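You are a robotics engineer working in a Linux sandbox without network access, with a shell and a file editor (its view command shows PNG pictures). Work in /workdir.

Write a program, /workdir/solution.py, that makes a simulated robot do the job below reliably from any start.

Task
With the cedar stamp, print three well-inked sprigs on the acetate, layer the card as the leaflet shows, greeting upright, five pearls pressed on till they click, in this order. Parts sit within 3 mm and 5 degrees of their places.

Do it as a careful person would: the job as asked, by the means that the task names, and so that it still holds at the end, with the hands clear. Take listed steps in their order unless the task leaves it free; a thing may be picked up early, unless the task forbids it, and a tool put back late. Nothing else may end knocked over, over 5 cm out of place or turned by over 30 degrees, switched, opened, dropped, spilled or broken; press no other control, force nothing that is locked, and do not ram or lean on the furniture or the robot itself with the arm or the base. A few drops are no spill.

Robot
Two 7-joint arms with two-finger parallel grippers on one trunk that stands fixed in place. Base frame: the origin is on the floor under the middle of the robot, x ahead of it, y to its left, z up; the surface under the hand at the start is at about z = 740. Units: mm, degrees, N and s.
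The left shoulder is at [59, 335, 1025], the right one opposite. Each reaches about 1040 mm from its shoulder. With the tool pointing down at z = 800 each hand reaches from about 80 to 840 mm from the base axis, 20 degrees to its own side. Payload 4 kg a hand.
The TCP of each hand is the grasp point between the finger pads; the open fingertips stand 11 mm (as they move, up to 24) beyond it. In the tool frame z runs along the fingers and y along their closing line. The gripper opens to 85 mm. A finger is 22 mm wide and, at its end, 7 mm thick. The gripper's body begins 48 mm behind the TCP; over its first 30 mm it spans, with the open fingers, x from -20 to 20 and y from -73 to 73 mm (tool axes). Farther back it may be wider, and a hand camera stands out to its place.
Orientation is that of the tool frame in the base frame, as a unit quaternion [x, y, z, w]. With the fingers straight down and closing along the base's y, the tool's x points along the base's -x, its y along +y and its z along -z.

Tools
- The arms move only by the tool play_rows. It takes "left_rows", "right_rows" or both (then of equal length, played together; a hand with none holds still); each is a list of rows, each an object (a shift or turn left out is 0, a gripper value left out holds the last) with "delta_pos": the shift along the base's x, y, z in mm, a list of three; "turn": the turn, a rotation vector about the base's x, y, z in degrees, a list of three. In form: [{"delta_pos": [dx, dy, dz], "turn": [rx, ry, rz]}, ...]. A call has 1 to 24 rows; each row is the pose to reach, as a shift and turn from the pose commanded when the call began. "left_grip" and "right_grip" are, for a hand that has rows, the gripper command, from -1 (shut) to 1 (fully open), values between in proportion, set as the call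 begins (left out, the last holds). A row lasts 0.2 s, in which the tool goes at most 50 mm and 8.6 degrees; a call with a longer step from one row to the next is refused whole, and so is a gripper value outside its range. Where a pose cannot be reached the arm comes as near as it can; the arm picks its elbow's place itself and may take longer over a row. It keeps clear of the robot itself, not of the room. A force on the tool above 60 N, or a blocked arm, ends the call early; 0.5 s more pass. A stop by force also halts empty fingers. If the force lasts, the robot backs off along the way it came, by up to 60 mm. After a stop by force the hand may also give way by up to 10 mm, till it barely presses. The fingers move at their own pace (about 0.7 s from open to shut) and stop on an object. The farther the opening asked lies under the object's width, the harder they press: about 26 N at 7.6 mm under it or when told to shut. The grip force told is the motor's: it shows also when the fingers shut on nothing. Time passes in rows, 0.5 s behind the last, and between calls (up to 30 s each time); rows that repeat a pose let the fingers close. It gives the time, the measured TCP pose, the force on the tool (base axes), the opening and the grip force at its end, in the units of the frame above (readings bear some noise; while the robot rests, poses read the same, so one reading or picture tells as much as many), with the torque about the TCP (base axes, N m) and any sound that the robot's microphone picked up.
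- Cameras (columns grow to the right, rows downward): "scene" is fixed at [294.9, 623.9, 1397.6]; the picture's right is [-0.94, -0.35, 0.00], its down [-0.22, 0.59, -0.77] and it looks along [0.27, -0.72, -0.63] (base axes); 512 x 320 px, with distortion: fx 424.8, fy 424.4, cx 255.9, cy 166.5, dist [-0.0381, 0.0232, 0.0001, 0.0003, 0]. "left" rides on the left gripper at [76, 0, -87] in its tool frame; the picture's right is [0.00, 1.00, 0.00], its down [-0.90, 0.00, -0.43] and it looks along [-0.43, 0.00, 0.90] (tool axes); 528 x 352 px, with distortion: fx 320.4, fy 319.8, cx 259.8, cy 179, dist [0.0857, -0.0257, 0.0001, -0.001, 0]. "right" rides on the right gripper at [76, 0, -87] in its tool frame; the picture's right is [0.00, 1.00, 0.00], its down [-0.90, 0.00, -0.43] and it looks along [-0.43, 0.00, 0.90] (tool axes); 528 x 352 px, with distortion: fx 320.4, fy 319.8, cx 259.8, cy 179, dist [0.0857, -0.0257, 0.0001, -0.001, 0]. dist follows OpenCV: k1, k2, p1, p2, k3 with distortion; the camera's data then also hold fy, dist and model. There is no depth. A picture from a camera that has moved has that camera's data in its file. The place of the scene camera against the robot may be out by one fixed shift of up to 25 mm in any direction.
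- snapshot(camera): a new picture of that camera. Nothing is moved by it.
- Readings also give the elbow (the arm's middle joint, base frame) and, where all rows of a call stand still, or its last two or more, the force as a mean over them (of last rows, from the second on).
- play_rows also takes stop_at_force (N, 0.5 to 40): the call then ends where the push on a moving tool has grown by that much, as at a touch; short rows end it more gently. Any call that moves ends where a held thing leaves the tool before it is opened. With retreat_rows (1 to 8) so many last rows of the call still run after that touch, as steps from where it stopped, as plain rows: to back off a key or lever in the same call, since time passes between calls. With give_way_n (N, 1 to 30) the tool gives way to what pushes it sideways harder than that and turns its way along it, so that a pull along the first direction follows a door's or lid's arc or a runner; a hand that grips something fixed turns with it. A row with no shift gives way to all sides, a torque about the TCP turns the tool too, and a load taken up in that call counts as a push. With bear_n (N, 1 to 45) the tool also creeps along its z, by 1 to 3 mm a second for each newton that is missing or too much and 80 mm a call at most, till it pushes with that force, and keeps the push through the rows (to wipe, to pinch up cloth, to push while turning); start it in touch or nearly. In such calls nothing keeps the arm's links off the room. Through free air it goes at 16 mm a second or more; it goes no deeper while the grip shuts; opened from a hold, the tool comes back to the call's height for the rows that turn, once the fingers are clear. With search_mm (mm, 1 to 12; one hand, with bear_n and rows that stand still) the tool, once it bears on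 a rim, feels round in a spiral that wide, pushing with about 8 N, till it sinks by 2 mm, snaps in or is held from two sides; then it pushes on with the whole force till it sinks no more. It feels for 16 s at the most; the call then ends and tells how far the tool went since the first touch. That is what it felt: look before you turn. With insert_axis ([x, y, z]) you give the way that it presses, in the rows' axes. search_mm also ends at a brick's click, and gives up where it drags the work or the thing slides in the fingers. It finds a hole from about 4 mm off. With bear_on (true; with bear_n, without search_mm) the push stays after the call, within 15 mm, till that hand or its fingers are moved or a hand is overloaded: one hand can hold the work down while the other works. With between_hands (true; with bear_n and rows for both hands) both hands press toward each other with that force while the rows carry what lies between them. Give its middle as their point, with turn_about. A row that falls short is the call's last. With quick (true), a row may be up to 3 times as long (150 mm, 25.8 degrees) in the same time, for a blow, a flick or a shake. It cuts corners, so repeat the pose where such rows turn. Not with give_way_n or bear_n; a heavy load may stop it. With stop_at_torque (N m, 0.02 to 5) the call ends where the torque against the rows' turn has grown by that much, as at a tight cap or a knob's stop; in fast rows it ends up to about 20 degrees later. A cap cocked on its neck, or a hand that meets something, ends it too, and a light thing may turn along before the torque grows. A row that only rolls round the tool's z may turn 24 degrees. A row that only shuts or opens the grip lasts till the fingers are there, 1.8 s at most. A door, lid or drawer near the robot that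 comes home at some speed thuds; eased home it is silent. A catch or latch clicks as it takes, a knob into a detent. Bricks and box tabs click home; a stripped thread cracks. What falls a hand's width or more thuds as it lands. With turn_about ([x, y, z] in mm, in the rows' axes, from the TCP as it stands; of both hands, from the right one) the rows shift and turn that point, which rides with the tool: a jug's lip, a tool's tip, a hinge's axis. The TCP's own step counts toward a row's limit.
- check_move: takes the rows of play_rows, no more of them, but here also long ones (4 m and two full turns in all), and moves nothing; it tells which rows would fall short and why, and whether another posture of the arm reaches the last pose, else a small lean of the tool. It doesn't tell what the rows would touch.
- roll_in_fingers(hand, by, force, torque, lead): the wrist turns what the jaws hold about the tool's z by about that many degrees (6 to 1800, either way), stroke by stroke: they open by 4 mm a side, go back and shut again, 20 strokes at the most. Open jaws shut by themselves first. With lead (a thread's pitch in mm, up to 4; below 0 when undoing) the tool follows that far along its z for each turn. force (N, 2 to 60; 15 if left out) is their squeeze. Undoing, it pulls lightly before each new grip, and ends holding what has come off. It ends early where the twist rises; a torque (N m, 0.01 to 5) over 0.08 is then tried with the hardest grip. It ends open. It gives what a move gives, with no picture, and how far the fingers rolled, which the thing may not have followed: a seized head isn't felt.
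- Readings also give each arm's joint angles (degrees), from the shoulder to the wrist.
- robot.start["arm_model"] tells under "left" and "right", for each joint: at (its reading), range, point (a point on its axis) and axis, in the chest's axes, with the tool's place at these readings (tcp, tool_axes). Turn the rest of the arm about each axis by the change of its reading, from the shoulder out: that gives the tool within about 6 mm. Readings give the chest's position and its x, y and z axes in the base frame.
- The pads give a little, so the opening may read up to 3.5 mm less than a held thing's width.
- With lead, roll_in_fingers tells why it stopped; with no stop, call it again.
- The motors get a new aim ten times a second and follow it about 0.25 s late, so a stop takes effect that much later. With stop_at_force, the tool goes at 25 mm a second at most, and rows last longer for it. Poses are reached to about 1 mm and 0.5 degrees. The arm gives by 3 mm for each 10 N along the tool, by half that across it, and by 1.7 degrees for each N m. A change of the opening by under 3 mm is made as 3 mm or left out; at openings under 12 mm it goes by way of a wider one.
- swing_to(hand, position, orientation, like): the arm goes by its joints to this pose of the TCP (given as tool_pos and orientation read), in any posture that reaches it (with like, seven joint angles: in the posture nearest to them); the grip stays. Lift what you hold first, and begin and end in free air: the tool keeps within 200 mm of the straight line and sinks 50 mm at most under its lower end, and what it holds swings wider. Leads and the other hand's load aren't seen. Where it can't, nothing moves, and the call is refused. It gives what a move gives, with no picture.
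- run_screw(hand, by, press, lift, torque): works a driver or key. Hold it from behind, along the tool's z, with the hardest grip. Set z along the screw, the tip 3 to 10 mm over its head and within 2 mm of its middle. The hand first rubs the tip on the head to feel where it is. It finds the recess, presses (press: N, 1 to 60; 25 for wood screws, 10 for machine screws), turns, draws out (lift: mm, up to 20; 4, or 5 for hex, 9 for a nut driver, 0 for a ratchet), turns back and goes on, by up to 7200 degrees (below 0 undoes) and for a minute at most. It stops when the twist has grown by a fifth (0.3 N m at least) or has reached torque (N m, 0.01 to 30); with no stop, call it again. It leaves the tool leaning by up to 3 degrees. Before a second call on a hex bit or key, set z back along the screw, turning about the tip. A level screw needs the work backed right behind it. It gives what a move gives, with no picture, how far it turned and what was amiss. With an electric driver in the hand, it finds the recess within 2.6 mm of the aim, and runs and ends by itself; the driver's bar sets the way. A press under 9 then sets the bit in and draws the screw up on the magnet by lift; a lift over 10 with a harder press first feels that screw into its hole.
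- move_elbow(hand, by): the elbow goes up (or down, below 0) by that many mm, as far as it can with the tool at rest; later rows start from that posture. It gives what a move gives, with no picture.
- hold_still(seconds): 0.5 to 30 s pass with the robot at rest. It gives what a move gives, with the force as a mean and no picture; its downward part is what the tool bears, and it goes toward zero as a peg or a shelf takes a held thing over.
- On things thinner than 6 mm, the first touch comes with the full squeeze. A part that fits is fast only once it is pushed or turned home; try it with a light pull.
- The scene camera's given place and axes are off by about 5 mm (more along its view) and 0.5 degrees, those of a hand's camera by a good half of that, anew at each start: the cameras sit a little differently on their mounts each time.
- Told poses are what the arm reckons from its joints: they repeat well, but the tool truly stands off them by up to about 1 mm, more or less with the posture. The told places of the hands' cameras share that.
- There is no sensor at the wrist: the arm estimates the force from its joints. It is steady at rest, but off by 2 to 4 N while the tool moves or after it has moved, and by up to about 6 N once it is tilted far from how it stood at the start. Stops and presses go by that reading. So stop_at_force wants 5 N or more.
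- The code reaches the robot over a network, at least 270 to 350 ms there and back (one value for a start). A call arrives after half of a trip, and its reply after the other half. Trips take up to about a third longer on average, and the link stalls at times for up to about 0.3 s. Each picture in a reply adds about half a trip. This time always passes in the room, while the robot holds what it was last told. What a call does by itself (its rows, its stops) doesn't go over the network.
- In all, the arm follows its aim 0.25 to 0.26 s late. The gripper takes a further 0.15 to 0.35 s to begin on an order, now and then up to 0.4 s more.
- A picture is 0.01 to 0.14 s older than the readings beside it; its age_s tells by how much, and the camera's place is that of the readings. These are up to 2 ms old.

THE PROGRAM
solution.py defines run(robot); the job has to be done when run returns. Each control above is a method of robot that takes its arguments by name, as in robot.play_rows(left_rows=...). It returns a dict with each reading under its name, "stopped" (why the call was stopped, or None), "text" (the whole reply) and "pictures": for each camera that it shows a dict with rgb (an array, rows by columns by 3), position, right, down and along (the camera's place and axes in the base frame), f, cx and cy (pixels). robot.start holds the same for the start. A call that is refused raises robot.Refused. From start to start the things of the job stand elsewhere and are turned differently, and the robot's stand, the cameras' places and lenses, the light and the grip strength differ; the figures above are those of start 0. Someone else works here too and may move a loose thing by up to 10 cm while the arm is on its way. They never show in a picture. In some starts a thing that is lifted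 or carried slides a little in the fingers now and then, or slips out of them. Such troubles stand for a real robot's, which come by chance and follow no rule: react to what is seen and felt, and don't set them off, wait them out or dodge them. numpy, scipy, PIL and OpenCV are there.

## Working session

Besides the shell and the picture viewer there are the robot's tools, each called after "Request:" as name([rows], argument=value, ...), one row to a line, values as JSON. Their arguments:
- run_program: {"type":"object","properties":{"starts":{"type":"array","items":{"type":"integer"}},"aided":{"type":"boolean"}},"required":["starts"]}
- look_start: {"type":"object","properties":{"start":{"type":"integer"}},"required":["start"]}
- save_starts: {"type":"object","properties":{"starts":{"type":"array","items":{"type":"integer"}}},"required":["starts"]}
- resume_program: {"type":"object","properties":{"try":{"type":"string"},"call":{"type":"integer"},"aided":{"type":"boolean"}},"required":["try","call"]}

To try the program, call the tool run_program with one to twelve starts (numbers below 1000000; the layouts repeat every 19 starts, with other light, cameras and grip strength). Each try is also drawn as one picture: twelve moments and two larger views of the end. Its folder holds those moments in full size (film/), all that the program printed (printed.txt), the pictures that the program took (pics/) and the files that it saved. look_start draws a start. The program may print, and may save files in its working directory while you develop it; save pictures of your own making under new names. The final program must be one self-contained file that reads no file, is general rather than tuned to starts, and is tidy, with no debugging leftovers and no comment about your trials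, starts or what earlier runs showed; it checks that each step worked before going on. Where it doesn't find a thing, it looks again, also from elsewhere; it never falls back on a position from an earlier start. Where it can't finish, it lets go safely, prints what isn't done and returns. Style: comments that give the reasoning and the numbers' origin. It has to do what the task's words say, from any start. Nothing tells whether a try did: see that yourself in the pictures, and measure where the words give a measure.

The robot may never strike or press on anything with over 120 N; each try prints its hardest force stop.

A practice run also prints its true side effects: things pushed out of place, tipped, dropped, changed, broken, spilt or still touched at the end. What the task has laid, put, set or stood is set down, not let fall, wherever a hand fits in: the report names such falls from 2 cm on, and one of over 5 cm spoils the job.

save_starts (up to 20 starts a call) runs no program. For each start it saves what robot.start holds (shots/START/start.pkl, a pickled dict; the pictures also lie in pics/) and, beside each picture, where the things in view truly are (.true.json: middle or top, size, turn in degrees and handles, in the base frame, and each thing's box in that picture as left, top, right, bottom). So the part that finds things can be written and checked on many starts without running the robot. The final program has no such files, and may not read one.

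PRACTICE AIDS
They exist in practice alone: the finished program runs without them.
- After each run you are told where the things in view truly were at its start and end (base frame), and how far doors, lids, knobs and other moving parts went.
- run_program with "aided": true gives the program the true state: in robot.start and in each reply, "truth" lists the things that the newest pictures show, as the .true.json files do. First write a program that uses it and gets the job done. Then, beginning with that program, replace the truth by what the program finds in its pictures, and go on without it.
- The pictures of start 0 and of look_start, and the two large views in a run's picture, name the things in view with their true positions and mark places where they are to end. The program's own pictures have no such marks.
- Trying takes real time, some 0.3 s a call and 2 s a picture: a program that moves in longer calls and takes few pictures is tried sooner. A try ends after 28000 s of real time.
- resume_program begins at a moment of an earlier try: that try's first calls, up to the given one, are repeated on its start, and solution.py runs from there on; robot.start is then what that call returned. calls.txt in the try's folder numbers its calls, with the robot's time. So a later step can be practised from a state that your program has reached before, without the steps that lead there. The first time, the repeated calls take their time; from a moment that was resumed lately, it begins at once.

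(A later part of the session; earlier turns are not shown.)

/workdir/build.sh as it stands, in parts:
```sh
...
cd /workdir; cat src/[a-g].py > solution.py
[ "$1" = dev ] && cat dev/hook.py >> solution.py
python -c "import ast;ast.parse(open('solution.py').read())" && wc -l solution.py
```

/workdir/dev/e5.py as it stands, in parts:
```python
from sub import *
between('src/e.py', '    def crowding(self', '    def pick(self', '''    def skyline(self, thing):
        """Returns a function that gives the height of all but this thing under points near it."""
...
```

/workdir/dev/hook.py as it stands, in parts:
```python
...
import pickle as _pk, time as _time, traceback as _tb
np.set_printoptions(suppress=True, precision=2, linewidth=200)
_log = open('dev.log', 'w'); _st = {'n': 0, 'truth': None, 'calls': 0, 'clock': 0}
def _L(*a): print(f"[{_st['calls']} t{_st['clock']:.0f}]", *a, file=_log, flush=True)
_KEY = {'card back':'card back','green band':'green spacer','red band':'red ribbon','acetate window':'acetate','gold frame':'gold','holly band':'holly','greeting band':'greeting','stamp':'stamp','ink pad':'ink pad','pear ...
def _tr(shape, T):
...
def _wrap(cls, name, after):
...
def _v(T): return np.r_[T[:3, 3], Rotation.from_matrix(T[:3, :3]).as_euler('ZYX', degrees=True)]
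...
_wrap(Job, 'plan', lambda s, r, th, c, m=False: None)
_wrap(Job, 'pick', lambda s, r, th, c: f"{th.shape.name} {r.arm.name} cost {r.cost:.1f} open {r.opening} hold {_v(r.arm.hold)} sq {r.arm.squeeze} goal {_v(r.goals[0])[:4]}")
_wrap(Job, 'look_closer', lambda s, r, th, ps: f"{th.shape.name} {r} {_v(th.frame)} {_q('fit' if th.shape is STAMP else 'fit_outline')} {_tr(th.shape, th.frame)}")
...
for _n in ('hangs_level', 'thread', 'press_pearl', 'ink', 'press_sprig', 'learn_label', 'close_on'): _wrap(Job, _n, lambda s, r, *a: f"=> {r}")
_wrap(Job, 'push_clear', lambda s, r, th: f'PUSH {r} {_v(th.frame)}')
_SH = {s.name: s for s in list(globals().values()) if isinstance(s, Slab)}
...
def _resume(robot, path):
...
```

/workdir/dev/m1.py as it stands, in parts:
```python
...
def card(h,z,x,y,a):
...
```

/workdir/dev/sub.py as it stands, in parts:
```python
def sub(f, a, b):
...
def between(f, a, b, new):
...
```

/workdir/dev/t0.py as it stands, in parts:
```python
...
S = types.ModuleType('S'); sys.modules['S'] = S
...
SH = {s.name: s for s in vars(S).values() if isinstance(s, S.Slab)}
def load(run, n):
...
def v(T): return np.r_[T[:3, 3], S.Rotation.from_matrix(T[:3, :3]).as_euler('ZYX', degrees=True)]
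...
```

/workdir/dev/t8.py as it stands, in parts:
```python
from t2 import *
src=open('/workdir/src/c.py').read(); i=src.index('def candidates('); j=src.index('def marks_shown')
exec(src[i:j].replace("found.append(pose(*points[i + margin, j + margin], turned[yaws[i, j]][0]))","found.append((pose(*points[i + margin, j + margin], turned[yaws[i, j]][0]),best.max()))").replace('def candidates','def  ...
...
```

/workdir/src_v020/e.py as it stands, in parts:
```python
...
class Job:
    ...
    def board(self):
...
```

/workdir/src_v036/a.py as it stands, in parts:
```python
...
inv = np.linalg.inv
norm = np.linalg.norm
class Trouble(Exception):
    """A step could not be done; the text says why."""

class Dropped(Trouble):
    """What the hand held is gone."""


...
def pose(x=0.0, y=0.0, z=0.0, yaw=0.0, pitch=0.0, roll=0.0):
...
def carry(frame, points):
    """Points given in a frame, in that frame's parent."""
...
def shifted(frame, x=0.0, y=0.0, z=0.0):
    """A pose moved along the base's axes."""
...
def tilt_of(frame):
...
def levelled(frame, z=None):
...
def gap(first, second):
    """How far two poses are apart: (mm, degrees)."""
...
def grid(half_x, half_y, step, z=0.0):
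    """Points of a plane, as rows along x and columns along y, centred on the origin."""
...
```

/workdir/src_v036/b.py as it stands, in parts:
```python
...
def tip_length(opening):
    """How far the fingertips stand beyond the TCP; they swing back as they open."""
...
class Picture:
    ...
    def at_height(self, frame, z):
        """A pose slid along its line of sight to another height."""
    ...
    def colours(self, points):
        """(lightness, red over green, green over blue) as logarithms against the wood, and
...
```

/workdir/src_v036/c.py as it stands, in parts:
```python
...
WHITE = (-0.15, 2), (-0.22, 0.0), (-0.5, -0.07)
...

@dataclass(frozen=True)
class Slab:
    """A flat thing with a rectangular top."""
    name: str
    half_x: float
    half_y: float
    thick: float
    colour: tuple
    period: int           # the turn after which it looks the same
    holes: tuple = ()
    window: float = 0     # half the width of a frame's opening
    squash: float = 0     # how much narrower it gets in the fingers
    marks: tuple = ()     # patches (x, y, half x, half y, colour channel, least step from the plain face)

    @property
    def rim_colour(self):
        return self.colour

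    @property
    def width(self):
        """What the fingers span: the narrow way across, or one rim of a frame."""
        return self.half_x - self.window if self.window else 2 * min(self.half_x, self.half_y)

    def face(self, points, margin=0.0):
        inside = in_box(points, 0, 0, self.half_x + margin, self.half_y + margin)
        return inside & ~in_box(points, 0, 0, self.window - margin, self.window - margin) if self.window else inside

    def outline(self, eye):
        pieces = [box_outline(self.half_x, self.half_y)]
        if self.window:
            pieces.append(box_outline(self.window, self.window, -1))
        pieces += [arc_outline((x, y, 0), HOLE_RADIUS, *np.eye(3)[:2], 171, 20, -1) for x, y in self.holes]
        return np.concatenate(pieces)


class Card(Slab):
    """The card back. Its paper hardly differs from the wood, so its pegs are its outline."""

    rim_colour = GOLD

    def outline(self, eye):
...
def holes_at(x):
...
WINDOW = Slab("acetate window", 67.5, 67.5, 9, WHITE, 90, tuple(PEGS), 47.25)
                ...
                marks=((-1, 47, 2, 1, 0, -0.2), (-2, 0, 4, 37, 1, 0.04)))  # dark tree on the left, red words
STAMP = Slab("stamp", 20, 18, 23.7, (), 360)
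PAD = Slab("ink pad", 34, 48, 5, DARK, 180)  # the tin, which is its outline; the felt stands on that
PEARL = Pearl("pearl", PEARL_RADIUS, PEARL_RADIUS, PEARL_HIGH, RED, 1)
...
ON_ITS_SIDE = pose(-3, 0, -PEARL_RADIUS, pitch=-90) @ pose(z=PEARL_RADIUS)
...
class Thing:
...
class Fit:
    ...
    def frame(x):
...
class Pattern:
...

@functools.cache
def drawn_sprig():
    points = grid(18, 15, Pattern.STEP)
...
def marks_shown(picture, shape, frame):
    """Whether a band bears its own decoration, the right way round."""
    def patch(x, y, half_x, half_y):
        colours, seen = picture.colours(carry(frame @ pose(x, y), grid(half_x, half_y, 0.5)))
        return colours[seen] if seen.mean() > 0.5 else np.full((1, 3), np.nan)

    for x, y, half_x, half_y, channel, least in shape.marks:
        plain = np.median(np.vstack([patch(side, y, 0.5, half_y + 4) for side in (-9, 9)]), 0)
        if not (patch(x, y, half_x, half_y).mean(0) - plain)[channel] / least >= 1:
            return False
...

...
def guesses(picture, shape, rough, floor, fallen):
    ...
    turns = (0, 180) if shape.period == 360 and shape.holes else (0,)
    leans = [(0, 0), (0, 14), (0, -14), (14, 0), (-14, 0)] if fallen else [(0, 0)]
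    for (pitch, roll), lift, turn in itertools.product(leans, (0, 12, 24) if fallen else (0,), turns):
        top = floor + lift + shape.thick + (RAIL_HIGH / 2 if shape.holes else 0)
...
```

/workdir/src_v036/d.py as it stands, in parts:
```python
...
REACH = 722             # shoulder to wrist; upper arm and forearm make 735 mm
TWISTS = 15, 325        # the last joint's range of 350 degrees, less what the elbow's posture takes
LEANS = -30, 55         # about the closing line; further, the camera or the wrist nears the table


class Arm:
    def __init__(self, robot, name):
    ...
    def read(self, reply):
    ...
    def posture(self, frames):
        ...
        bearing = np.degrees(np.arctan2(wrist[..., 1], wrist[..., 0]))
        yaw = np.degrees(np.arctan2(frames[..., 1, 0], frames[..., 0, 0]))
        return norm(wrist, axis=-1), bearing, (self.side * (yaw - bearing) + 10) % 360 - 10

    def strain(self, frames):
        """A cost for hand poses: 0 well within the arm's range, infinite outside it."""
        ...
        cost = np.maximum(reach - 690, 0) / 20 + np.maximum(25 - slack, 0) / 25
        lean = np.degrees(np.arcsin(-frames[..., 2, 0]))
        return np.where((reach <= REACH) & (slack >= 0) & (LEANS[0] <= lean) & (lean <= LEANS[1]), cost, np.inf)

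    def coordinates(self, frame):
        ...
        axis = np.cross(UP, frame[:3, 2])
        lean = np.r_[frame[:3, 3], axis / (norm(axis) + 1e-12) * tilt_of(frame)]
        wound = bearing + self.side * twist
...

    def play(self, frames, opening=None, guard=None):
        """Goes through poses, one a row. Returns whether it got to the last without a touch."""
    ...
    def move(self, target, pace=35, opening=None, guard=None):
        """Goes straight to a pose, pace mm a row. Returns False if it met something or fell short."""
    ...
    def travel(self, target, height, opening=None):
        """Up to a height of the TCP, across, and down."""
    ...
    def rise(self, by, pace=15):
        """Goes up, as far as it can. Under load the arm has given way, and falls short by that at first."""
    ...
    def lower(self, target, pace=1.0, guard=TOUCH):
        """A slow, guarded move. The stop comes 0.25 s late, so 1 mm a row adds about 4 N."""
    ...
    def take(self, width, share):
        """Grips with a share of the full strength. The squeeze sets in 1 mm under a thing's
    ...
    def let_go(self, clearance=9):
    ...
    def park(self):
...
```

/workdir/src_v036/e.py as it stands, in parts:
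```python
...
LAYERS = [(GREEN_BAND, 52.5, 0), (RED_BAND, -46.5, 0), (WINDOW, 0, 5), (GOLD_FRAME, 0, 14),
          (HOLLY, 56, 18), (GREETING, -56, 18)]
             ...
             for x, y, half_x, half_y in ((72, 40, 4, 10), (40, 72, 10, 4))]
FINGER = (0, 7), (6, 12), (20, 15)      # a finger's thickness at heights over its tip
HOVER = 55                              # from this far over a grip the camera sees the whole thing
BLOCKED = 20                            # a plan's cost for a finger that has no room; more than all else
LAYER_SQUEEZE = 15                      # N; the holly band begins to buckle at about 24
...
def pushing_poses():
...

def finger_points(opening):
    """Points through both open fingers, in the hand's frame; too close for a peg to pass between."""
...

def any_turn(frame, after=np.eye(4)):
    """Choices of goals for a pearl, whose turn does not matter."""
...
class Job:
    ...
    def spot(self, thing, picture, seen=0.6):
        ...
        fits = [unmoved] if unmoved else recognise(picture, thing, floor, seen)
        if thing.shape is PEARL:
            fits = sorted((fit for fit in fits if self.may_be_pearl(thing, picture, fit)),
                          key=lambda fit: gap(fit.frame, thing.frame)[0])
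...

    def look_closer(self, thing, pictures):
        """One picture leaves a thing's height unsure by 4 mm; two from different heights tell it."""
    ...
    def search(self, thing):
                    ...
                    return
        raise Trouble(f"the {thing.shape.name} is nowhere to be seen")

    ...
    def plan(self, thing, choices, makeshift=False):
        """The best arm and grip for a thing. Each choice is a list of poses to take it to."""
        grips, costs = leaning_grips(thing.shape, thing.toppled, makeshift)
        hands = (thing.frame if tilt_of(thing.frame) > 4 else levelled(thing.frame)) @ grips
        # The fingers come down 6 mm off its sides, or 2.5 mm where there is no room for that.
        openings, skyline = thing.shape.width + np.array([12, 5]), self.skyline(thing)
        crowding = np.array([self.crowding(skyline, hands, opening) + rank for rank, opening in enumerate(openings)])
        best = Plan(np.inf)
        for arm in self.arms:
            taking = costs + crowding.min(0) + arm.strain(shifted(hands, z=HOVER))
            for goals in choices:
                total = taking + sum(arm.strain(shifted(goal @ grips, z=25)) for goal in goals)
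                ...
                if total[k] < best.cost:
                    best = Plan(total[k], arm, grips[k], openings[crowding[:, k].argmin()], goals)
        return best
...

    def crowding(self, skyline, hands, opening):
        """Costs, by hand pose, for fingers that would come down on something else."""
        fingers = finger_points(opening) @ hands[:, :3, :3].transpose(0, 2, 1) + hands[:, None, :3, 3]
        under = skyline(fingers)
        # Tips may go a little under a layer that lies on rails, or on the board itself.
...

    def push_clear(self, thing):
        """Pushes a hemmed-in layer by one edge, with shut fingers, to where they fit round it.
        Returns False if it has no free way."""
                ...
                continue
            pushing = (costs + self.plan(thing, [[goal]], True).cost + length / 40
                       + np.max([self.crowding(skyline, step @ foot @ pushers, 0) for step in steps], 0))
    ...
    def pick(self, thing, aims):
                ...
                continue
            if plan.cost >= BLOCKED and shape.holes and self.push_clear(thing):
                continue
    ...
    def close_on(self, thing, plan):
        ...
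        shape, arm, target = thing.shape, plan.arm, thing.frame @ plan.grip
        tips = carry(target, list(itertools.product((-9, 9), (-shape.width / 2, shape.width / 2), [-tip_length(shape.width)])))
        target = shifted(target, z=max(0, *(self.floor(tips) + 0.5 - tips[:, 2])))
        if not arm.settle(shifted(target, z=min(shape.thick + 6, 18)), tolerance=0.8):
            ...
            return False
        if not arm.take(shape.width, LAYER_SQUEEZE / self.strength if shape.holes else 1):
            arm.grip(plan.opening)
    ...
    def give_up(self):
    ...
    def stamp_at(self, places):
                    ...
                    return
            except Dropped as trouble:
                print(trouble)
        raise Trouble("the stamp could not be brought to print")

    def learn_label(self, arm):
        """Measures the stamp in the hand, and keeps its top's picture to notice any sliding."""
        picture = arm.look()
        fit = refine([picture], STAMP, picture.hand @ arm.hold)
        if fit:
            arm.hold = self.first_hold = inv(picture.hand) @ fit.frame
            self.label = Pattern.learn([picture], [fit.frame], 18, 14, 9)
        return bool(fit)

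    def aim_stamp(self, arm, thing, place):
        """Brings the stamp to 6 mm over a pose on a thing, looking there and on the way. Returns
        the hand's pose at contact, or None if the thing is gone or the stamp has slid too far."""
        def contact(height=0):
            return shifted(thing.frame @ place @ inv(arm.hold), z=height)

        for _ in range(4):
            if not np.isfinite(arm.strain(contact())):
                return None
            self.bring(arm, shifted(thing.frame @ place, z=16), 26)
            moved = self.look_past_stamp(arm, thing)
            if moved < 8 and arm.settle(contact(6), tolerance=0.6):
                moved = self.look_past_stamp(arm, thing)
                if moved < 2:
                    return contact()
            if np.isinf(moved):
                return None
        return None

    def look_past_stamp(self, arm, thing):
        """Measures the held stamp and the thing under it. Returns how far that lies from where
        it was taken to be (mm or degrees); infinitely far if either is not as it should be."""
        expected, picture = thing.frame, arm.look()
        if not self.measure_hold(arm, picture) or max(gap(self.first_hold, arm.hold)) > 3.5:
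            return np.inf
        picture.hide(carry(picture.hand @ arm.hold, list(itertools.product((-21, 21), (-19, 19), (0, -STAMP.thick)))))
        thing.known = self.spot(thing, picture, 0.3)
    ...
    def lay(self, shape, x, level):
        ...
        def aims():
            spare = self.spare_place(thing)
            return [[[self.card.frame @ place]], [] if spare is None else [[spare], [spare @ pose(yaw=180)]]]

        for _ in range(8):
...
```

View /workdir/pics/o.png

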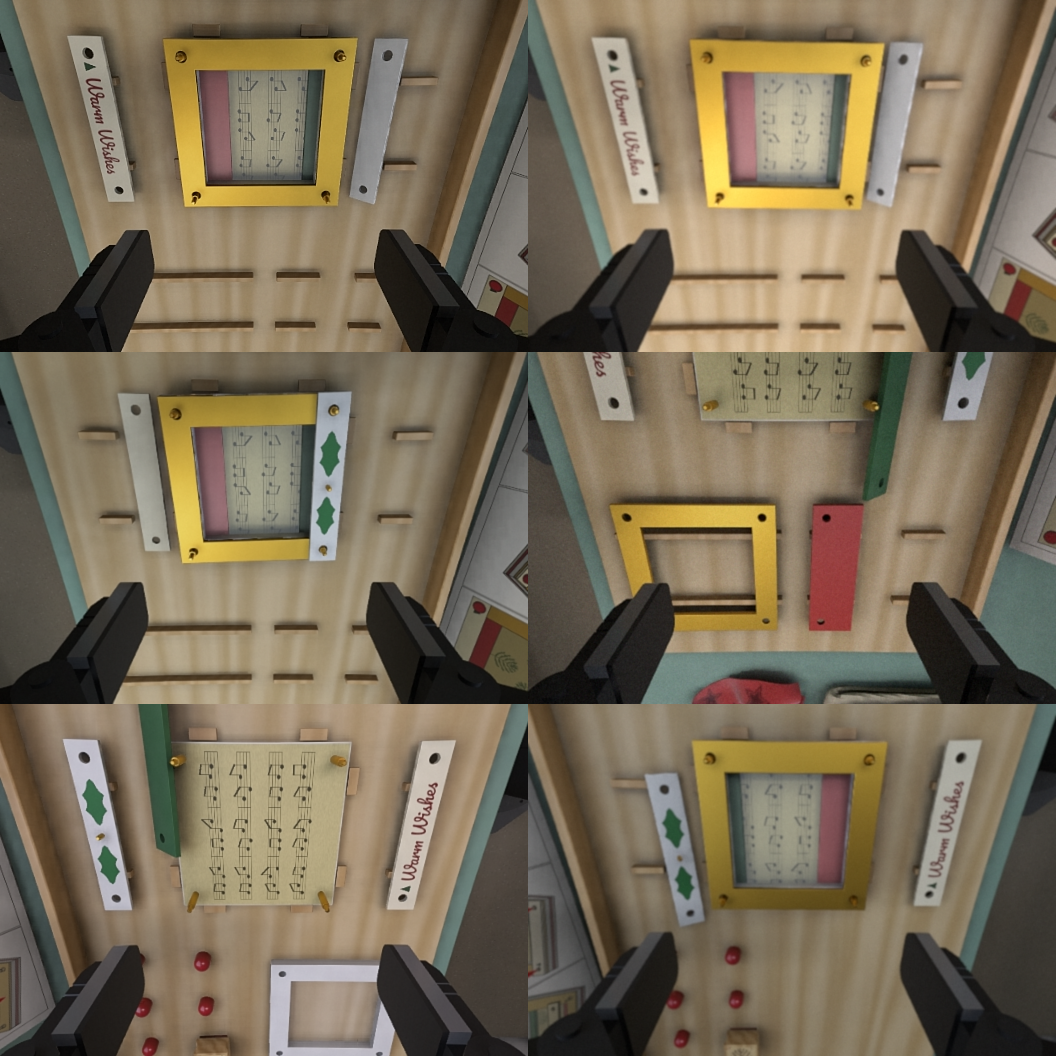

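```bash
cd /workdir/dev; cat > ed1.py <<'E'
from sub import *
between('src/e.py', '@dataclass\nclass Plan:', '@functools.cache\ndef pushing_poses', '''@dataclass
class Plan:
    cost: float
    arm: Arm = None
    grip: np.ndarray = None   # the hand's pose in the thing's frame
    span: float = None        # the thing's width between the fingers
    opening: float = None     # of the fingers on their way down
    goals: list = None        # the poses that the thing is to be taken to


def grips_on(shape, makeshift):
    """Yields (x, y, yaw, width, cost) for the ways to take a shape from above. A makeshift
    grip, far off the middle, will do for moving a layer but not for threading it."""
    if shape is PEARL:
        for aside, yaw in itertools.product((0, -4, 4) if makeshift else (0,), range(0, 360, 15)):
            x, y, _ = carry(pose(yaw=yaw), (aside, 0, 0))  # the pads are wider than it, which tells beside a wall
            yield x, y, yaw, shape.width, abs(aside) / 2
    elif shape is STAMP:
        for yaw in (0, 180):
            yield 0, 0, yaw, 2 * shape.half_y, 0
            yield 0, 0, yaw + 90, 2 * shape.half_x, 1
    else:  # across a band, or across one of a frame's four rims; at the middle it hangs level
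        middle = (shape.half_x + shape.window) / 2 if shape.window else 0
        alongs = (0, -9, 9, -20, 20, -32, 32, -50, 50, -62, 62)[:3 if not makeshift else 7 if shape.window else None]
        for rim, along, yaw in itertools.product(range(4 if shape.window else 1), alongs, (-90, 90)):
            x, y, _ = carry(pose(yaw=90 * rim), (middle, along, 0))
            yield x, y, yaw + 90 * rim, shape.width, abs(along) / 15 + rim % 2 / 2


@functools.cache
def leaning_grips(shape, tilt, makeshift):
    """All hand poses on a shape that lies at a tilt, with their spans and costs.

    The far row is out of reach with the fingers straight down, so the hand may lean. A lean
    about the closing line keeps the pads flat on the thing. A roll is a makeshift, for a layer
    that leans on something: the pads then hold it by two opposite edges.
    """
    toppled, rough = tilt > 60, makeshift and shape.holes
    # The tips over the underside: clear of the window's rim when printing, of the top bands
    # under a pearl, and of the film. Other layers are covered over their whole edge.
    lift = 0.5 if toppled else {STAMP: 12, PEARL: 2, WINDOW: 2.3}.get(shape, -0.5)
    rolls = range(-max(tilt, 10), max(tilt, 10) + 1, 5) if rough else (0,)
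    leans = range(-40, 41, 8) if rough else range(-24, 25, 4)
    grips, spans, costs = [], [], []
    for (x, y, yaw, width, cost), lean, roll in itertools.product(grips_on(shape, makeshift), leans, rolls):
        if toppled and yaw % 180:  # a toppled pearl is taken by its flanks
            continue
        sine, cosine = abs(np.sin(np.radians(roll))), np.cos(np.radians(roll))
        span, depth = width * cosine + shape.thick * sine, max(shape.thick / 2, width / 2 * sine) - lift
        if lift > 0 or rough:  # it is the tips' lowest corner that is to be there
            depth -= 9 * abs(np.sin(np.radians(lean)))
        grip = pose(x, y, -shape.thick / 2, yaw, 0, roll) @ pose(z=-depth, pitch=lean) @ pose(z=tip_length(span))
        grips.append(inv(ON_ITS_SIDE) @ grip if toppled else grip)
        spans.append(span)
        costs.append(cost + abs(lean) / 12 + (min(abs(lean), 28) / 14) ** 2 + np.sqrt(2 * abs(roll)))
    return np.array(grips), np.array(spans), np.array(costs)


''')
between('src/e.py', 'def finger_points(opening):', 'def any_turn', '''def finger_points(hands, openings):
    """For each hand pose, points through both fingers; too close for a peg to pass between."""
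    x, side, out, up = np.array([(x, side, share * thick, height) for x in np.linspace(-10, 10, 5) for side in (-1, 1)
                                 for share in (0, 0.5, 1) for height, thick in FINGER]).T
    openings = np.reshape(openings, (-1, 1))
    points = np.stack(np.broadcast_arrays(x, side * (openings / 2 + out), up - tip_length(openings)), -1)
    return points @ hands[:, :3, :3].transpose(0, 2, 1) + hands[:, None, :3, 3]


''')
sub('src/e.py', '''        grips, costs = leaning_grips(thing.shape, thing.toppled, makeshift)
''', '''        grips, spans, costs = leaning_grips(thing.shape, 5 * round(tilt_of(thing.frame) / 5), makeshift)
''')
sub('src/e.py', '''        openings, skyline = thing.shape.width + np.array([12, 5]), self.skyline(thing)
''', '''        openings, skyline = np.array([spans + 12, spans + 5]), self.skyline(thing)
''')
sub('src/e.py', '''            taking = costs + crowding.min(0) + arm.strain(shifted(hands, z=HOVER))
''', '''            taking = costs + crowding.min(0) + np.maximum(arm.strain(hands), arm.strain(shifted(hands, z=HOVER)))
''')
sub('src/e.py', '''best = Plan(total[k], arm, grips[k], openings[crowding[:, k].argmin()], goals)''',
 '''best = Plan(total[k], arm, grips[k], spans[k], openings[crowding[:, k].argmin(), k], goals)''')
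sub('src/e.py', '''    def crowding(self, skyline, hands, opening):''', '''    def crowding(self, skyline, hands, openings):''')
sub('src/e.py', '''        fingers = finger_points(opening) @ hands[:, :3, :3].transpose(0, 2, 1) + hands[:, None, :3, 3]
''', '''        fingers = finger_points(hands, openings)
''')
sub('src/e.py', '''        tips = carry(target, list(itertools.product((-9, 9), (-shape.width / 2, shape.width / 2), [-tip_length(shape.width)])))
''', '''        tips = carry(target, list(itertools.product((-9, 9), (-plan.span / 2, plan.span / 2), [-tip_length(plan.span)])))
''')
sub('src/e.py', 'if not arm.take(shape.width, LAYER', 'if not arm.take(plan.span, LAYER')
sub('src/d.py', '''        lean = np.degrees(np.arcsin(-frames[..., 2, 0]))
        return np.where((reach <= REACH) & (slack >= 0) & (LEANS[0] <= lean) & (lean <= LEANS[1]), cost, np.inf)
''', '''        lean, roll = np.degrees(np.arcsin([-frames[..., 2, 0], abs(frames[..., 2, 1])]))
        able = (reach <= REACH) & (slack >= 0) & (LEANS[0] <= lean) & (lean <= LEANS[1]) & (roll <= ROLL)
        return np.where(able, cost + (roll / 15) ** 2, np.inf)
''')
sub('src/d.py', '''nears the table

''', '''nears the table
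ROLL = 30               # across that line; further, the fingers' links near the table

''')
sub('src/c.py', '''    leans = [(0, 0), (0, 14), (0, -14), (14, 0), (-14, 0)] if fallen else [(0, 0)]
''', '''    leans = [(0, 0)]
    if fallen:  # on an edge of something, or, if it is a band, against a peg
        leans += [(0, 14), (0, -14), (14, 0), (-14, 0)] + [(40, 0), (-40, 0)] * (shape.width < shape.half_y and not shape.window)
''')
E
python ed1.py; cat > t3j.py <<'E'
from t0 import *
import time,re,pickle
def job(run,call):
    start=pickle.load(open('/workdir/shots/2/start.pkl','rb'))
    class R: pass
    r=R(); r.start=start
    class U(pickle.Unpickler):
        def persistent_load(s,k): return r if k=='robot' else KeyError if k=='refused' else getattr(S,k[1]) if isinstance(k,tuple) else SH[k]
    return U(open(f'/workdir/runs/{run}/job{call:04d}.pkl','rb')).load()
def looks_after(run,call):
    L=open(f'/workdir/runs/{run}/dev.log').read().split('\n')
    looks=[(int(re.match(r'\[(\d+)',l)[1]),int(re.search(r'look (\d+)',l)[1])) for l in L if '] look ' in l]
    return [n for c,n in looks if c>call]
if __name__=='__main__':
  for run,call in (('036_start3',72),('036_start6',71)):
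    J=job(run,call); th=J.thing(S.GREEN_BAND); f0=th.frame
    ims=[]
    for n in looks_after(run,call)[:4]:
        p=load(run,n); th.frame=f0; th.known=False; t0=time.time()
        ok=J.spot(th,p); print(run,n,ok,v(th.frame),f'{time.time()-t0:.1f}s',[(t['centre'],t['yaw'],t['tilt']) for t in p.d['truth'] if 'green sp' in t['name']])
        if ok:
            t0=time.time(); pl=J.plan(th,[[th.home@S.pose(yaw=y,pitch=q)] for y in (0,180) for q in (0,-25,25)],True)
            print('   plan',f'{pl.cost:.1f}',pl.arm and (pl.arm.name,v(pl.grip),v(th.frame@pl.grip),pl.span,pl.opening,v(pl.goals[0])),f'{time.time()-t0:.1f}s')
E
python t3j.py
```

```text
036_start3 17 True [688.56   1.23 765.38   3.64  37.35   6.47] 6.2s [([691.0, 2.0, 759.0], -92.0, 46)]
   plan 10.2 ('right', array([ -8.71,  -0.  ,   7.88, -90.  ,   0.  ,  40.  ]), array([686.44,   0.2 , 776.89, -90.29,   5.14,   2.47]), np.float64(26.195271342002034), np.float64(38.19527134200203), array([ 738.34, -140.09,  758.58,   -0.06,   25.  ,    0.  ])) 1.3s
036_start3 18 True [693.4    3.02 755.83  -2.78  45.61  -0.63] 4.8s [([691.0, 2.0, 759.0], -92.0, 46)]
   plan 14.0 ('right', array([ -9.37, -23.3 ,   8.66, -84.84,   6.12,  40.28]), array([692.09, -20.14, 768.76, -93.12,   7.52,  -5.66]), np.float64(26.195271342002034), np.float64(38.19527134200203), array([ 738.34, -140.09,  758.58,   -0.06,   25.  ,    0.  ])) 0.7s
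036_start3 19 False [691.84   1.91 794.58  -0.06   0.    -0.  ] 0.3s [([691.0, 2.0, 759.0], -92.0, 46)]
036_start3 20 False [691.84   1.91 794.58  -0.06   0.    -0.  ] 0.4s [([691.0, 2.0, 759.0], -92.0, 46)]
036_start6 18 True [693.89 -43.08 756.3   -1.86  44.97  -0.19] 2.7s [([691.0, -44.0, 758.0], -92.0, 46)]
   plan 13.5 ('right', array([ -9.37, -35.3 ,   8.66, -84.84,   6.12,  40.28]), array([692.33, -78.32, 769.12, -92.43,   7.84,  -5.02]), np.float64(26.195271342002034), np.float64(38.19527134200203), array([ 738.19, -190.74,  760.82,   -0.22,   25.  ,   -0.  ])) 0.4s
036_start6 19 True [695.09 -46.32 755.58  -1.95  45.04  -0.17] 4.2s [([691.0, -44.0, 758.0], -92.0, 46)]
   plan 13.6 ('right', array([ -9.37, -35.3 ,   8.66, -84.84,   6.12,  40.28]), array([693.47, -81.55, 768.41, -92.54,   7.85,  -5.08]), np.float64(26.195271342002034), np.float64(38.19527134200203), array([ 738.19, -190.74,  760.82,   -0.22,   25.  ,   -0.  ])) 0.7s
036_start6 20 True [692.7  -43.82 761.74  -2.64  38.12  -2.18] 4.1s [([691.0, -44.0, 758.0], -92.0, 46)]
   plan 11.3 ('right', array([ -8.71, -20.  ,   7.88, -90.  ,   0.  ,  40.  ]), array([690.27, -63.42, 773.91, -91.29,  -1.71,   1.86]), np.float64(26.195271342002034), np.float64(38.19527134200203), array([ 738.19, -190.74,  760.82,   -0.22,   25.  ,   -0.  ])) 0.3s
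```

```bash
cd /workdir/dev; cat > ed2.py <<'E'
from sub import *
sub('src/a.py', '''class Dropped(Trouble):''', '''class Lost(Trouble):
    """A thing is nowhere to be seen."""


class Dropped(Trouble):''')
sub('src/c.py', '''STAMP = Slab("stamp"''', '''BLANK = Slab("blank band", 11.5, 67.5, 4, WHITE, 180, holes_at(0))  # either of these two, face down
STAMP = Slab("stamp"''')
sub('src/c.py', '''        return colours[seen] if seen.mean() > 0.5 else np.full((1, 3), np.nan)

''', '''        return colours[seen] if seen.mean() > 0.5 else np.full((1, 3), np.nan)

    if shape is BLANK:
        return patch(0, 0, 6, 40)[:, 1].std() < 0.03
''')
sub('src/c.py', '''    """Whether a band bears its own decoration, the right way round."""''', '''    """Whether a band bears its own decoration, the right way round, or none if it is to be blank."""''')
sub('src/c.py', '''[(40, 0), (-40, 0)] * (shape.width < shape.half_y and not shape.window)
''', '''([(40, 0), (-40, 0)] if shape.holes and not shape.window else [])
''')
sub('src/d.py', '''        yaw = np.degrees(np.arctan2(frames[..., 1, 0], frames[..., 0, 0]))
''', '''        # The yaw that is left once the hand is swung upright by the shortest way.
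        yaw = np.degrees(np.arctan2(frames[..., 1, 0] - frames[..., 0, 1], frames[..., 0, 0] + frames[..., 1, 1]))
''')
between('src/d.py', '''        lean = np.r_[frame[:3, 3], axis''', '''    def play(''', '''        lean = axis / (norm(axis) + 1e-12) * tilt_of(frame)
        return np.r_[frame[:3, 3], lean[:2], bearing + self.side * twist]

''')
sub('src/e.py', 'raise Trouble(f"the {thing.shape.name} is nowhere', 'raise Lost(f"the {thing.shape.name} is nowhere')
sub('src/e.py', 'BLOCKED = 20 ', 'BLOCKED = 30 ')
sub('src/e.py', "FINGER = (0, 7), (6, 12), (20, 15)      # a finger's thickness at heights over its tip", "FINGER = (0, 7), (6, 12), (20, 15), (34, 15)  # a finger's thickness at heights over its tip")
sub('src/e.py', '''            return [[[self.card.frame @ place]], [] if spare is None else [[spare], [spare @ pose(yaw=180)]]]
''', '''            leans = (0, -25, 25) if tilt_of(thing.frame) > 25 else (0,)  # held by two edges, it is let go aslant
            asides = [] if spare is None else [[spare @ pose(0, 0, 0, turn, lean)] for turn in (0, 180) for lean in leans]
            return [[[self.card.frame @ place]], asides]
''')
sub('src/e.py', '''            except Dropped as trouble:
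                print(trouble)
        raise Trouble(f"the {shape.name} does not go down on its pegs")
''', '''            except Dropped as trouble:
                print(trouble)
            except Lost:
                if not (thing.fallen and shape.marks):
                    raise
                with contextlib.suppress(Dropped):
                    self.turn_over(thing)
        raise Trouble(f"the {shape.name} does not go down on its pegs")

    def turn_over(self, band):
        """A band that has landed face down is held up on end, between the arms. The other hand
        takes it from the other side, a finger's width further along, and lays it down face up."""
        blank = Thing(BLANK, band.frame, fallen=True)
        giver = self.pick(blank, lambda: [[], [[]]]).arm
        taker = next(arm for arm in self.arms if arm is not giver)
        try:
            giver.rise(120, 25)
            lean = np.degrees(np.arctan(giver.hold[2, 1] / giver.hold[0, 1]))  # of the band in the fingers
            giver.travel(pose(470, 0, 1000, giver.side * 90, 90 + lean), 0)
            face = giver.pose @ giver.hold @ pose(z=-BLANK.thick, pitch=180)
            along = carry(inv(giver.hold), (0, 0, -tip_length(giver.opening)))[1]
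            spot = carry(face, (0, along - np.copysign(36, along), -BLANK.thick / 2))
            # The tips go 10 mm past its middle, which allows for a slant and for both arms' errors.
            target = pose(*spot, taker.side * 90, 90) @ pose(z=tip_length(BLANK.width) - 10)
            taker.travel(target @ pose(z=60), 0, BLANK.width + 24)
            taker.lower(target, 3)
            if not taker.take(giver.opening, LAYER_SQUEEZE / self.strength):
                taker.grip(BLANK.width + 24)
                taker.move(target @ pose(z=60))
                raise Trouble(f"the {band.shape.name} could not be turned over")
            taker.held, taker.hold = band, inv(taker.pose) @ face
            giver.let_go(24)
            giver.move(giver.pose @ pose(z=60))
        finally:
            band.frame = blank.frame
        giver.park()
        hand = self.spare_place(band) @ pose(z=tip_length(BLANK.width) - BLANK.thick, yaw=taker.side * 90)
        self.put_down(taker, hand @ pose(-taker.hold[0, 3]) @ taker.hold)
''')
E
python ed2.py; cat > w2.py <<'E'
from t3j import *
for run,call in (('036_start0',246),('036_start1',414),('036_start9',257)):
    J=job(run,call); band=[t for t in J.things if t.fallen and not t.known][0]; f0=band.frame
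    for n in looks_after(run,call)[:6]:
        p=load(run,n); th=S.Thing(S.BLANK,f0,fallen=True); t0=time.time()
        ok=J.spot(th,p); c,seen=p.colours(S.carry(th.frame,S.grid(6,40,.5)))
        print(run,n,ok,v(th.frame),f'{time.time()-t0:.1f}s std {c[seen][:,1].std() if ok else 0:.3f}',[(t['centre'],t['yaw'],t['tilt']) for t in p.d['truth'] if band.shape.name in t['name']])
        if ok:
            t0=time.time(); pl=J.plan(th,[[]],True)
            print('   plan',f'{pl.cost:.1f}',pl.arm and (pl.arm.name,v(pl.grip),v(th.frame@pl.grip),round(pl.span,1),round(pl.opening,1)),f'{time.time()-t0:.1f}s')
E
python w2.py
```

```text
036_start0 53 True [713.2  -91.6  755.99  -1.1  -34.95   0.6 ] 2.2s std 0.003 [([717.0, -91.0, 751.0], -91.0, 142)]
   plan 39.1 ('right', array([  8.83,   0.  ,  13.29, -90.  ,   0.  , -30.  ]), array([712.82, -91.73, 771.94, -90.76,   0.5 ,   4.96]), np.float64(21.9), np.float64(33.9)) 0.6s
036_start0 54 False [682.68 -90.14 794.67  -0.08   0.     0.  ] 3.1s std 0.000 [([717.0, -91.0, 751.0], -91.0, 142)]
036_start0 55 True [ 841.64 -275.78  747.19   -0.03   50.35   -0.27] 1.6s std 0.003 [([717.0, -91.0, 751.0], -91.0, 142)]
   plan inf None 0.8s
036_start0 56 False [682.68 -90.14 794.67  -0.08   0.     0.  ] 0.1s std 0.000 [([717.0, -91.0, 751.0], -91.0, 142)]
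036_start0 57 False [682.68 -90.14 794.67  -0.08   0.     0.  ] 6.7s std 0.000 [([717.0, -91.0, 751.0], -91.0, 142)]
036_start0 58 False [682.68 -90.14 794.67  -0.08   0.     0.  ] 0.3s std 0.000 [([717.0, -91.0, 751.0], -91.0, 142)]
036_start1 85 True [526.19 -92.12 748.95  -0.49  -2.13  -0.46] 0.6s std 0.003 [([526.0, -91.0, 748.0], -90.0, 180)]
   plan 9.4 ('right', array([ -1.95, -65.32,  20.27, -89.3 ,   7.97,   5.05]), array([ 522.92, -157.25,  769.66,  -89.51,    7.48,    7.19]), np.float64(23.3), np.float64(28.3)) 0.7s
036_start1 86 False [544.72 -90.48 794.95   0.56   0.     0.  ] 8.9s std 0.000 [([526.0, -91.0, 748.0], -90.0, 180)]
036_start1 87 False [544.72 -90.48 794.95   0.56   0.     0.  ] 7.5s std 0.000 [([526.0, -91.0, 748.0], -90.0, 180)]
036_start1 88 False [544.72 -90.48 794.95   0.56   0.     0.  ] 6.8s std 0.000 [([526.0, -91.0, 748.0], -90.0, 180)]
036_start1 89 False [544.72 -90.48 794.95   0.56   0.     0.  ] 0.4s std 0.000 [([526.0, -91.0, 748.0], -90.0, 180)]
036_start1 90 False [544.72 -90.48 794.95   0.56   0.     0.  ] 9.0s std 0.000 [([526.0, -91.0, 748.0], -90.0, 180)]
036_start9 55 True [707.67 -92.57 755.77  -1.49 -35.75   0.65] 1.4s std 0.003 [([710.0, -91.0, 751.0], -91.0, 142)]
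   plan 42.4 ('right', array([  8.83,   0.  ,  13.29, -90.  ,   0.  , -30.  ]), array([707.07, -92.7 , 771.71, -91.11,   0.53,   5.75]), np.float64(21.9), np.float64(26.9)) 0.3s
036_start9 56 False [693.55 -91.1  794.03  -1.01  -0.36   0.08] 8.4s std 0.000 [([710.0, -91.0, 751.0], -91.0, 142)]
036_start9 57 False [693.55 -91.1  794.03  -1.01  -0.36   0.08] 6.5s std 0.000 [([710.0, -91.0, 751.0], -91.0, 142)]
036_start9 58 False [693.55 -91.1  794.03  -1.01  -0.36   0.08] 7.5s std 0.000 [([710.0, -91.0, 751.0], -91.0, 142)]
036_start9 59 False [693.55 -91.1  794.03  -1.01  -0.36   0.08] 0.3s std 0.000 [([710.0, -91.0, 751.0], -91.0, 142)]
036_start9 60 False [693.55 -91.1  794.03  -1.01  -0.36   0.08] 8.5s std 0.000 [([710.0, -91.0, 751.0], -91.0, 142)]
```

```bash
cd /workdir/dev; cat > ed3.py <<'E'
from sub import *
sub('src/e.py', '''    rolls = range(-max(tilt, 10), max(tilt, 10) + 1, 5) if rough else (0,)
''', '''    rolls = range(-tilt, tilt + 1, 5) if rough else (0,)
''')
sub('src/e.py', '''        hands = (thing.frame if tilt_of(thing.frame) > 4 else levelled(thing.frame)) @ grips
''', '''        frame = thing.frame if tilt_of(thing.frame) > 4 else levelled(thing.frame)
        hands = frame @ grips
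        # A roll must bring the hand nearer to upright, or one tip would stay above the edge.
        costs = np.where(abs(hands[:, 2, 1]) < abs(grips[:, :2, 1] @ frame[2, :2]) + 0.02, costs, np.inf)
''')
between('src/e.py', '''        """Pushes a hemmed-in layer by one edge''', '''            pushing = (costs''', '''        """Pushes a hemmed-in thing by one edge, with shut fingers, to where they fit round it.
        Returns False if it has no free way."""
        shape, skyline = thing.shape, self.skyline(thing)
        sole = carry(thing.frame, grid(shape.half_x - 3, shape.half_y - 3, 1.5, -shape.thick))
        support, bottom = skyline(sole).max(), sole[..., 2].min()
        if abs(bottom - support) > 6:  # it leans on something, or hangs on a peg
            return False
        aslant = tilt_of(thing.frame) > 15  # face down, the holly rests on its pin; it is then pushed by an end
        origin = shifted(thing.frame, z=support - bottom) if aslant else levelled(thing.frame, support + shape.thick)
        best, (pushers, costs) = Plan(BLOCKED), pushing_poses()
        for side, length in itertools.product((1, 3) if aslant else range(4), (25, 55, 85)):
            foot = levelled(origin, support) @ pose(yaw=90 * side) @ pose(-(shape.half_x, shape.half_y)[side % 2] - 6)
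            steps = [pose(*(step * foot[:3, 0])) for step in range(0, length + 6, 5)]
            thing.frame = goal = steps[-2] @ origin
            highest = max(skyline(carry(step, sole)).max() for step in steps)
            if highest > support or self.floor(goal[:3, 3]) < min(support, self.over_board(0)):
                continue
''')
sub('src/e.py', 'if plan.cost >= BLOCKED and shape.holes and self.push_clear(thing):', 'if plan.cost >= BLOCKED and shape is not PEARL and self.push_clear(thing):')
between('src/e.py', '''        if thing.shape is PEARL:
            fits = sorted(''', '''    def look_closer''', '''        fits = (fit for fit in fits if self.may_be(thing, picture, fit))
        if thing.shape is PEARL:  # they are all alike
            fits = sorted(fits, key=lambda fit: gap(fit.frame, thing.frame)[0])
        for fit in fits:
            thing.frame, thing.known = fit.frame, True
            return True
        return False

    def may_be(self, thing, picture, fit):
        """It must not be another of its kind, nor drawn on the leaflet, which stands from 40 mm
        behind the board. A blank band, or a poor likeness of a pearl, counts only near where one fell."""
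        others = [other.frame for other in self.others(thing) if other.shape is thing.shape]
        vague = thing.shape is BLANK or thing.shape is PEARL and fit.match < 0.72
        return (all(gap(picture.at_height(fit.frame, other[2, 3]), other)[0] > 14 for other in others)
                and (thing is self.card or (inv(self.board) @ fit.frame)[0, 3] < BOARD[2] + 40)
                and not (vague and gap(fit.frame, thing.frame)[0] > 150))

''')
sub('src/c.py', 'std() < 0.03', 'std() < 0.02')
E
python ed3.py; cat > w3.py <<'E'
from t3j import *
class Stop(Exception): pass
def take_over(s,arm): raise Stop
S.Job.take_over=take_over
for run,call in (('036_start0',246),('036_start1',414),('036_start9',257)):
    J=job(run,call); band=[t for t in J.things if t.fallen and not t.known][0]; f0=band.frame
    for n in looks_after(run,call)[:1]:
        p=load(run,n); th=S.Thing(S.BLANK,f0,fallen=True); t0=time.time()
        ok=J.spot(th,p); print(run,v(th.frame))
        pl=J.plan(th,[[]],True)
        print('   plan',f'{pl.cost:.1f}',pl.arm and (pl.arm.name,v(pl.grip),v(th.frame@pl.grip),round(pl.span,1),round(pl.opening,1)),f'{time.time()-t0:.1f}s')
        t0=time.time()
        try: print('   no push',J.push_clear(th))
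        except Stop: print('   push to',v(th.frame),f'{time.time()-t0:.1f}s'); pl=J.plan(th,[[]],True); print('   plan',f'{pl.cost:.1f}',pl.arm.name,v(pl.grip))
        for t in J.things:
            if t.known and t.shape.marks:
                c,seen=p.colours(S.carry(t.frame,S.grid(6,40,.5))); print('   std',t.shape.name,c[seen][:,1].std())
E
python w3.py
```

```text
036_start0 [713.2  -91.6  755.99  -1.1  -34.95   0.6 ]
   plan 39.1 ('right', array([  8.83,   0.  ,  13.29, -90.  ,   0.  , -30.  ]), array([712.82, -91.73, 771.94, -90.76,   0.5 ,   4.96]), np.float64(21.9), np.float64(33.9)) 1.9s
   push to [714.84  -6.62 754.23  -1.1  -34.95   0.6 ] 1.8s
   plan 7.2 left [ 1.86 -0.   19.26 90.    0.    5.  ]
   std greeting band 0.11472706
036_start1 [526.19 -92.12 748.95  -0.49  -2.13  -0.46]
   plan 10.1 ('right', array([  0.  , -71.7 ,  20.95, -90.  ,  24.  ,   0.  ]), array([ 524.78, -163.64,  770.46,  -89.56,   23.52,    2.32]), np.float64(23.0), np.float64(28.0)) 0.7s
   push to [526.91  -7.12 750.6   -0.49   0.     0.  ] 1.5s
   plan 0.0 left [ 0.    0.   19.35 90.    0.    0.  ]
   std holly band 0.26227513
036_start9 [707.67 -92.57 755.77  -1.49 -35.75   0.65]
   plan 42.4 ('right', array([  8.83,   0.  ,  13.29, -90.  ,   0.  , -30.  ]), array([707.07, -92.7 , 771.71, -91.11,   0.53,   5.75]), np.float64(21.9), np.float64(26.9)) 2.8s
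   push to [709.88  -7.6  753.72  -1.49 -35.75   0.65] 2.5s
   plan 7.4 left [ 5.27 -0.   17.67 90.    0.   15.  ]
   std greeting band 0.06191897
```

```bash
cd /workdir/dev; cat > ed4.py <<'E'
from sub import *
sub('src/e.py', 'abs(along) / 15 + rim % 2 / 2', '(along / 16) ** 2 + rim % 2 / 2')
sub('src/e.py', 'np.sqrt(2 * abs(roll)))', 'np.sqrt(abs(roll)))')
sub('src/d.py', '(roll / 15) ** 2', '(roll / 7) ** 2')
sub('src/e.py', 'if plan.cost >= BLOCKED and shape is not PEARL and self.push_clear(thing):', 'if plan.cost > BLOCKED / 2 and shape is not PEARL and self.push_clear(thing, min(plan.cost, BLOCKED)):')
sub('src/e.py', 'def push_clear(self, thing):', 'def push_clear(self, thing, limit):')
sub('src/e.py', 'Returns False if it has no free way."""', 'Returns False if it has no free way, or if that would cost more than a limit."""')
sub('src/e.py', 'Plan(BLOCKED), pushing_poses()', 'Plan(limit), pushing_poses()')
sub('src/e.py', '''            leans = (0, -25, 25) if tilt_of(thing.frame) > 25 else (0,)  # held by two edges, it is let go aslant
''', '''            tilt = tilt_of(thing.frame)
            leans = (0, -tilt, tilt) if tilt > 15 else (0,)  # held by two edges, it is let go aslant
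''')
sub('dev/hook.py', "_wrap(Job, 'push_clear', lambda s, r, th: f'PUSH {r} {_v(th.frame)}')", "_wrap(Job, 'push_clear', lambda s, r, th, lim: f'PUSH {r} {lim:.1f} {_v(th.frame)}')\n_wrap(Job, 'turn_over', lambda s, r, th: f'TURNED {_v(th.frame)} {_tr(th.shape, th.frame)}')")
sub('dev/hook.py', "_KEY = {", "_KEY = {'blank band':' band',")
sub('dev/hook.py', "goal {_v(r.goals[0])[:4]}", "goal {_v(r.goals[0]) if r.goals else ''}")
sub('dev/hook.py', "np.set_printoptions(", "import warnings; warnings.simplefilter('ignore', UserWarning)\nnp.set_printoptions(")
E
python ed4.py; sed -i 's/J.push_clear(th)/J.push_clear(th,min(pl.cost,30))/' w3.py; python w3.py; sed -i 's/for q in (0,-25,25)/for q in (0,-45,45)/' t3j.py; python t3j.py
cat > x_res.py <<'E'
def _run(robot):
    J = _resume(robot, '/workdir/runs/RUN/jobCALL.pkl'); _st['calls'] = int('CALL')
    t = [t for t in J.things if t.fallen and not t.known][0]
    try: J.lay(*[l for l in LAYERS if l[0] is t.shape][0]); print('laid', t.shape.name)
    except Trouble as e: print('FAILED', e); J.give_up()
E
cat > res.sh <<'E'
#!/bin/sh
cd /workdir; ./build.sh dev; sed "s/RUN/$1/g; s/CALL/$2/g" dev/x_res.py >> solution.py
E
chmod +x res.sh; ./res.sh 036_start3 0072
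```

```text
036_start0 [713.2  -91.6  755.99  -1.1  -34.95   0.6 ]
   plan 37.2 ('right', array([  8.83,   0.  ,  13.29, -90.  ,   0.  , -30.  ]), array([712.82, -91.73, 771.94, -90.76,   0.5 ,   4.96]), np.float64(21.9), np.float64(33.9)) 1.8s
   push to [ 711.56 -176.59  754.23   -1.1   -34.95    0.6 ] 2.1s
   plan 5.9 right [  9.66   0.    11.8  -90.     0.   -35.  ]
   std greeting band 0.11472706
036_start1 [526.19 -92.12 748.95  -0.49  -2.13  -0.46]
   plan 21.0 ('right', array([  0.  , -71.7 ,  20.95, -90.  ,  24.  ,   0.  ]), array([ 524.78, -163.64,  770.46,  -89.56,   23.52,    2.32]), np.float64(23.0), np.float64(28.0)) 0.5s
   push to [526.91  -7.12 750.6   -0.49   0.     0.  ] 1.3s
   plan 0.0 left [ 0.    0.   19.35 90.    0.    0.  ]
   std holly band 0.26227513
036_start9 [707.67 -92.57 755.77  -1.49 -35.75   0.65]
   plan 40.1 ('right', array([  9.66,   0.  ,  11.8 , -90.  ,   0.  , -35.  ]), array([708.62, -92.73, 770.99, -91.11,   0.53,   0.75]), np.float64(21.1), np.float64(26.1)) 1.6s
   push to [ 705.47 -177.54  753.72   -1.49  -35.75    0.65] 2.5s
   plan 5.9 right [  9.66   0.    11.8  -90.     0.   -35.  ]
   std greeting band 0.06191897
036_start3 17 True [688.56   1.23 765.38   3.64  37.35   6.47] 2.8s [([691.0, 2.0, 759.0], -92.0, 46)]
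   plan 7.2 ('right', array([ -8.71,  -0.  ,   7.88, -90.  ,   0.  ,  40.  ]), array([686.44,   0.2 , 776.89, -90.29,   5.14,   2.47]), np.float64(26.195271342002034), np.float64(38.19527134200203), array([ 738.34, -140.09,  758.58,  179.94,   45.  ,    0.  ])) 0.6s
036_start3 18 True [693.4    3.02 755.83  -2.78  45.61  -0.63] 2.0s [([691.0, 2.0, 759.0], -92.0, 46)]
   plan 11.8 ('right', array([ -9.67, -35.31,   7.17, -84.32,   5.65,  45.28]), array([690.33, -32.1 , 768.03, -92.42,   7.56,  -0.62]), np.float64(24.748737341529164), np.float64(36.748737341529164), array([ 738.34, -140.09,  758.58,   -0.06,   45.  ,    0.  ])) 0.7s
036_start3 19 False [691.84   1.91 794.58  -0.06   0.    -0.  ] 0.2s [([691.0, 2.0, 759.0], -92.0, 46)]
036_start3 20 False [691.84   1.91 794.58  -0.06   0.    -0.  ] 0.2s [([691.0, 2.0, 759.0], -92.0, 46)]
036_start6 18 True [693.89 -43.08 756.3   -1.86  44.97  -0.19] 1.9s [([691.0, -44.0, 758.0], -92.0, 46)]
   plan 12.2 ('right', array([ -9.71, -26.53,   9.08, -79.56,  12.19,  41.12]), array([692.64, -69.56, 769.64, -93.15,  15.81,  -5.17]), np.float64(26.195271342002034), np.float64(38.19527134200203), array([ 738.19, -190.74,  760.82,  179.78,   45.  ,    0.  ])) 0.3s
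036_start6 19 True [695.09 -46.32 755.58  -1.95  45.04  -0.17] 1.8s [([691.0, -44.0, 758.0], -92.0, 46)]
   plan 12.2 ('right', array([ -9.71, -26.53,   9.08, -79.56,  12.19,  41.12]), array([693.8 , -72.79, 768.93, -93.27,  15.81,  -5.24]), np.float64(26.195271342002034), np.float64(38.19527134200203), array([ 738.19, -190.74,  760.82,  179.78,   45.  ,    0.  ])) 0.3s
036_start6 20 True [692.7  -43.82 761.74  -2.64  38.12  -2.18] 2.6s [([691.0, -44.0, 758.0], -92.0, 46)]
   plan 8.5 ('right', array([ -8.71, -20.  ,   7.88, -90.  ,   0.  ,  40.  ]), array([690.27, -63.42, 773.91, -91.29,  -1.71,   1.86]), np.float64(26.195271342002034), np.float64(38.19527134200203), array([ 738.19, -190.74,  760.82,  179.78,   45.  ,    0.  ])) 0.3s
1794 solution.py
```

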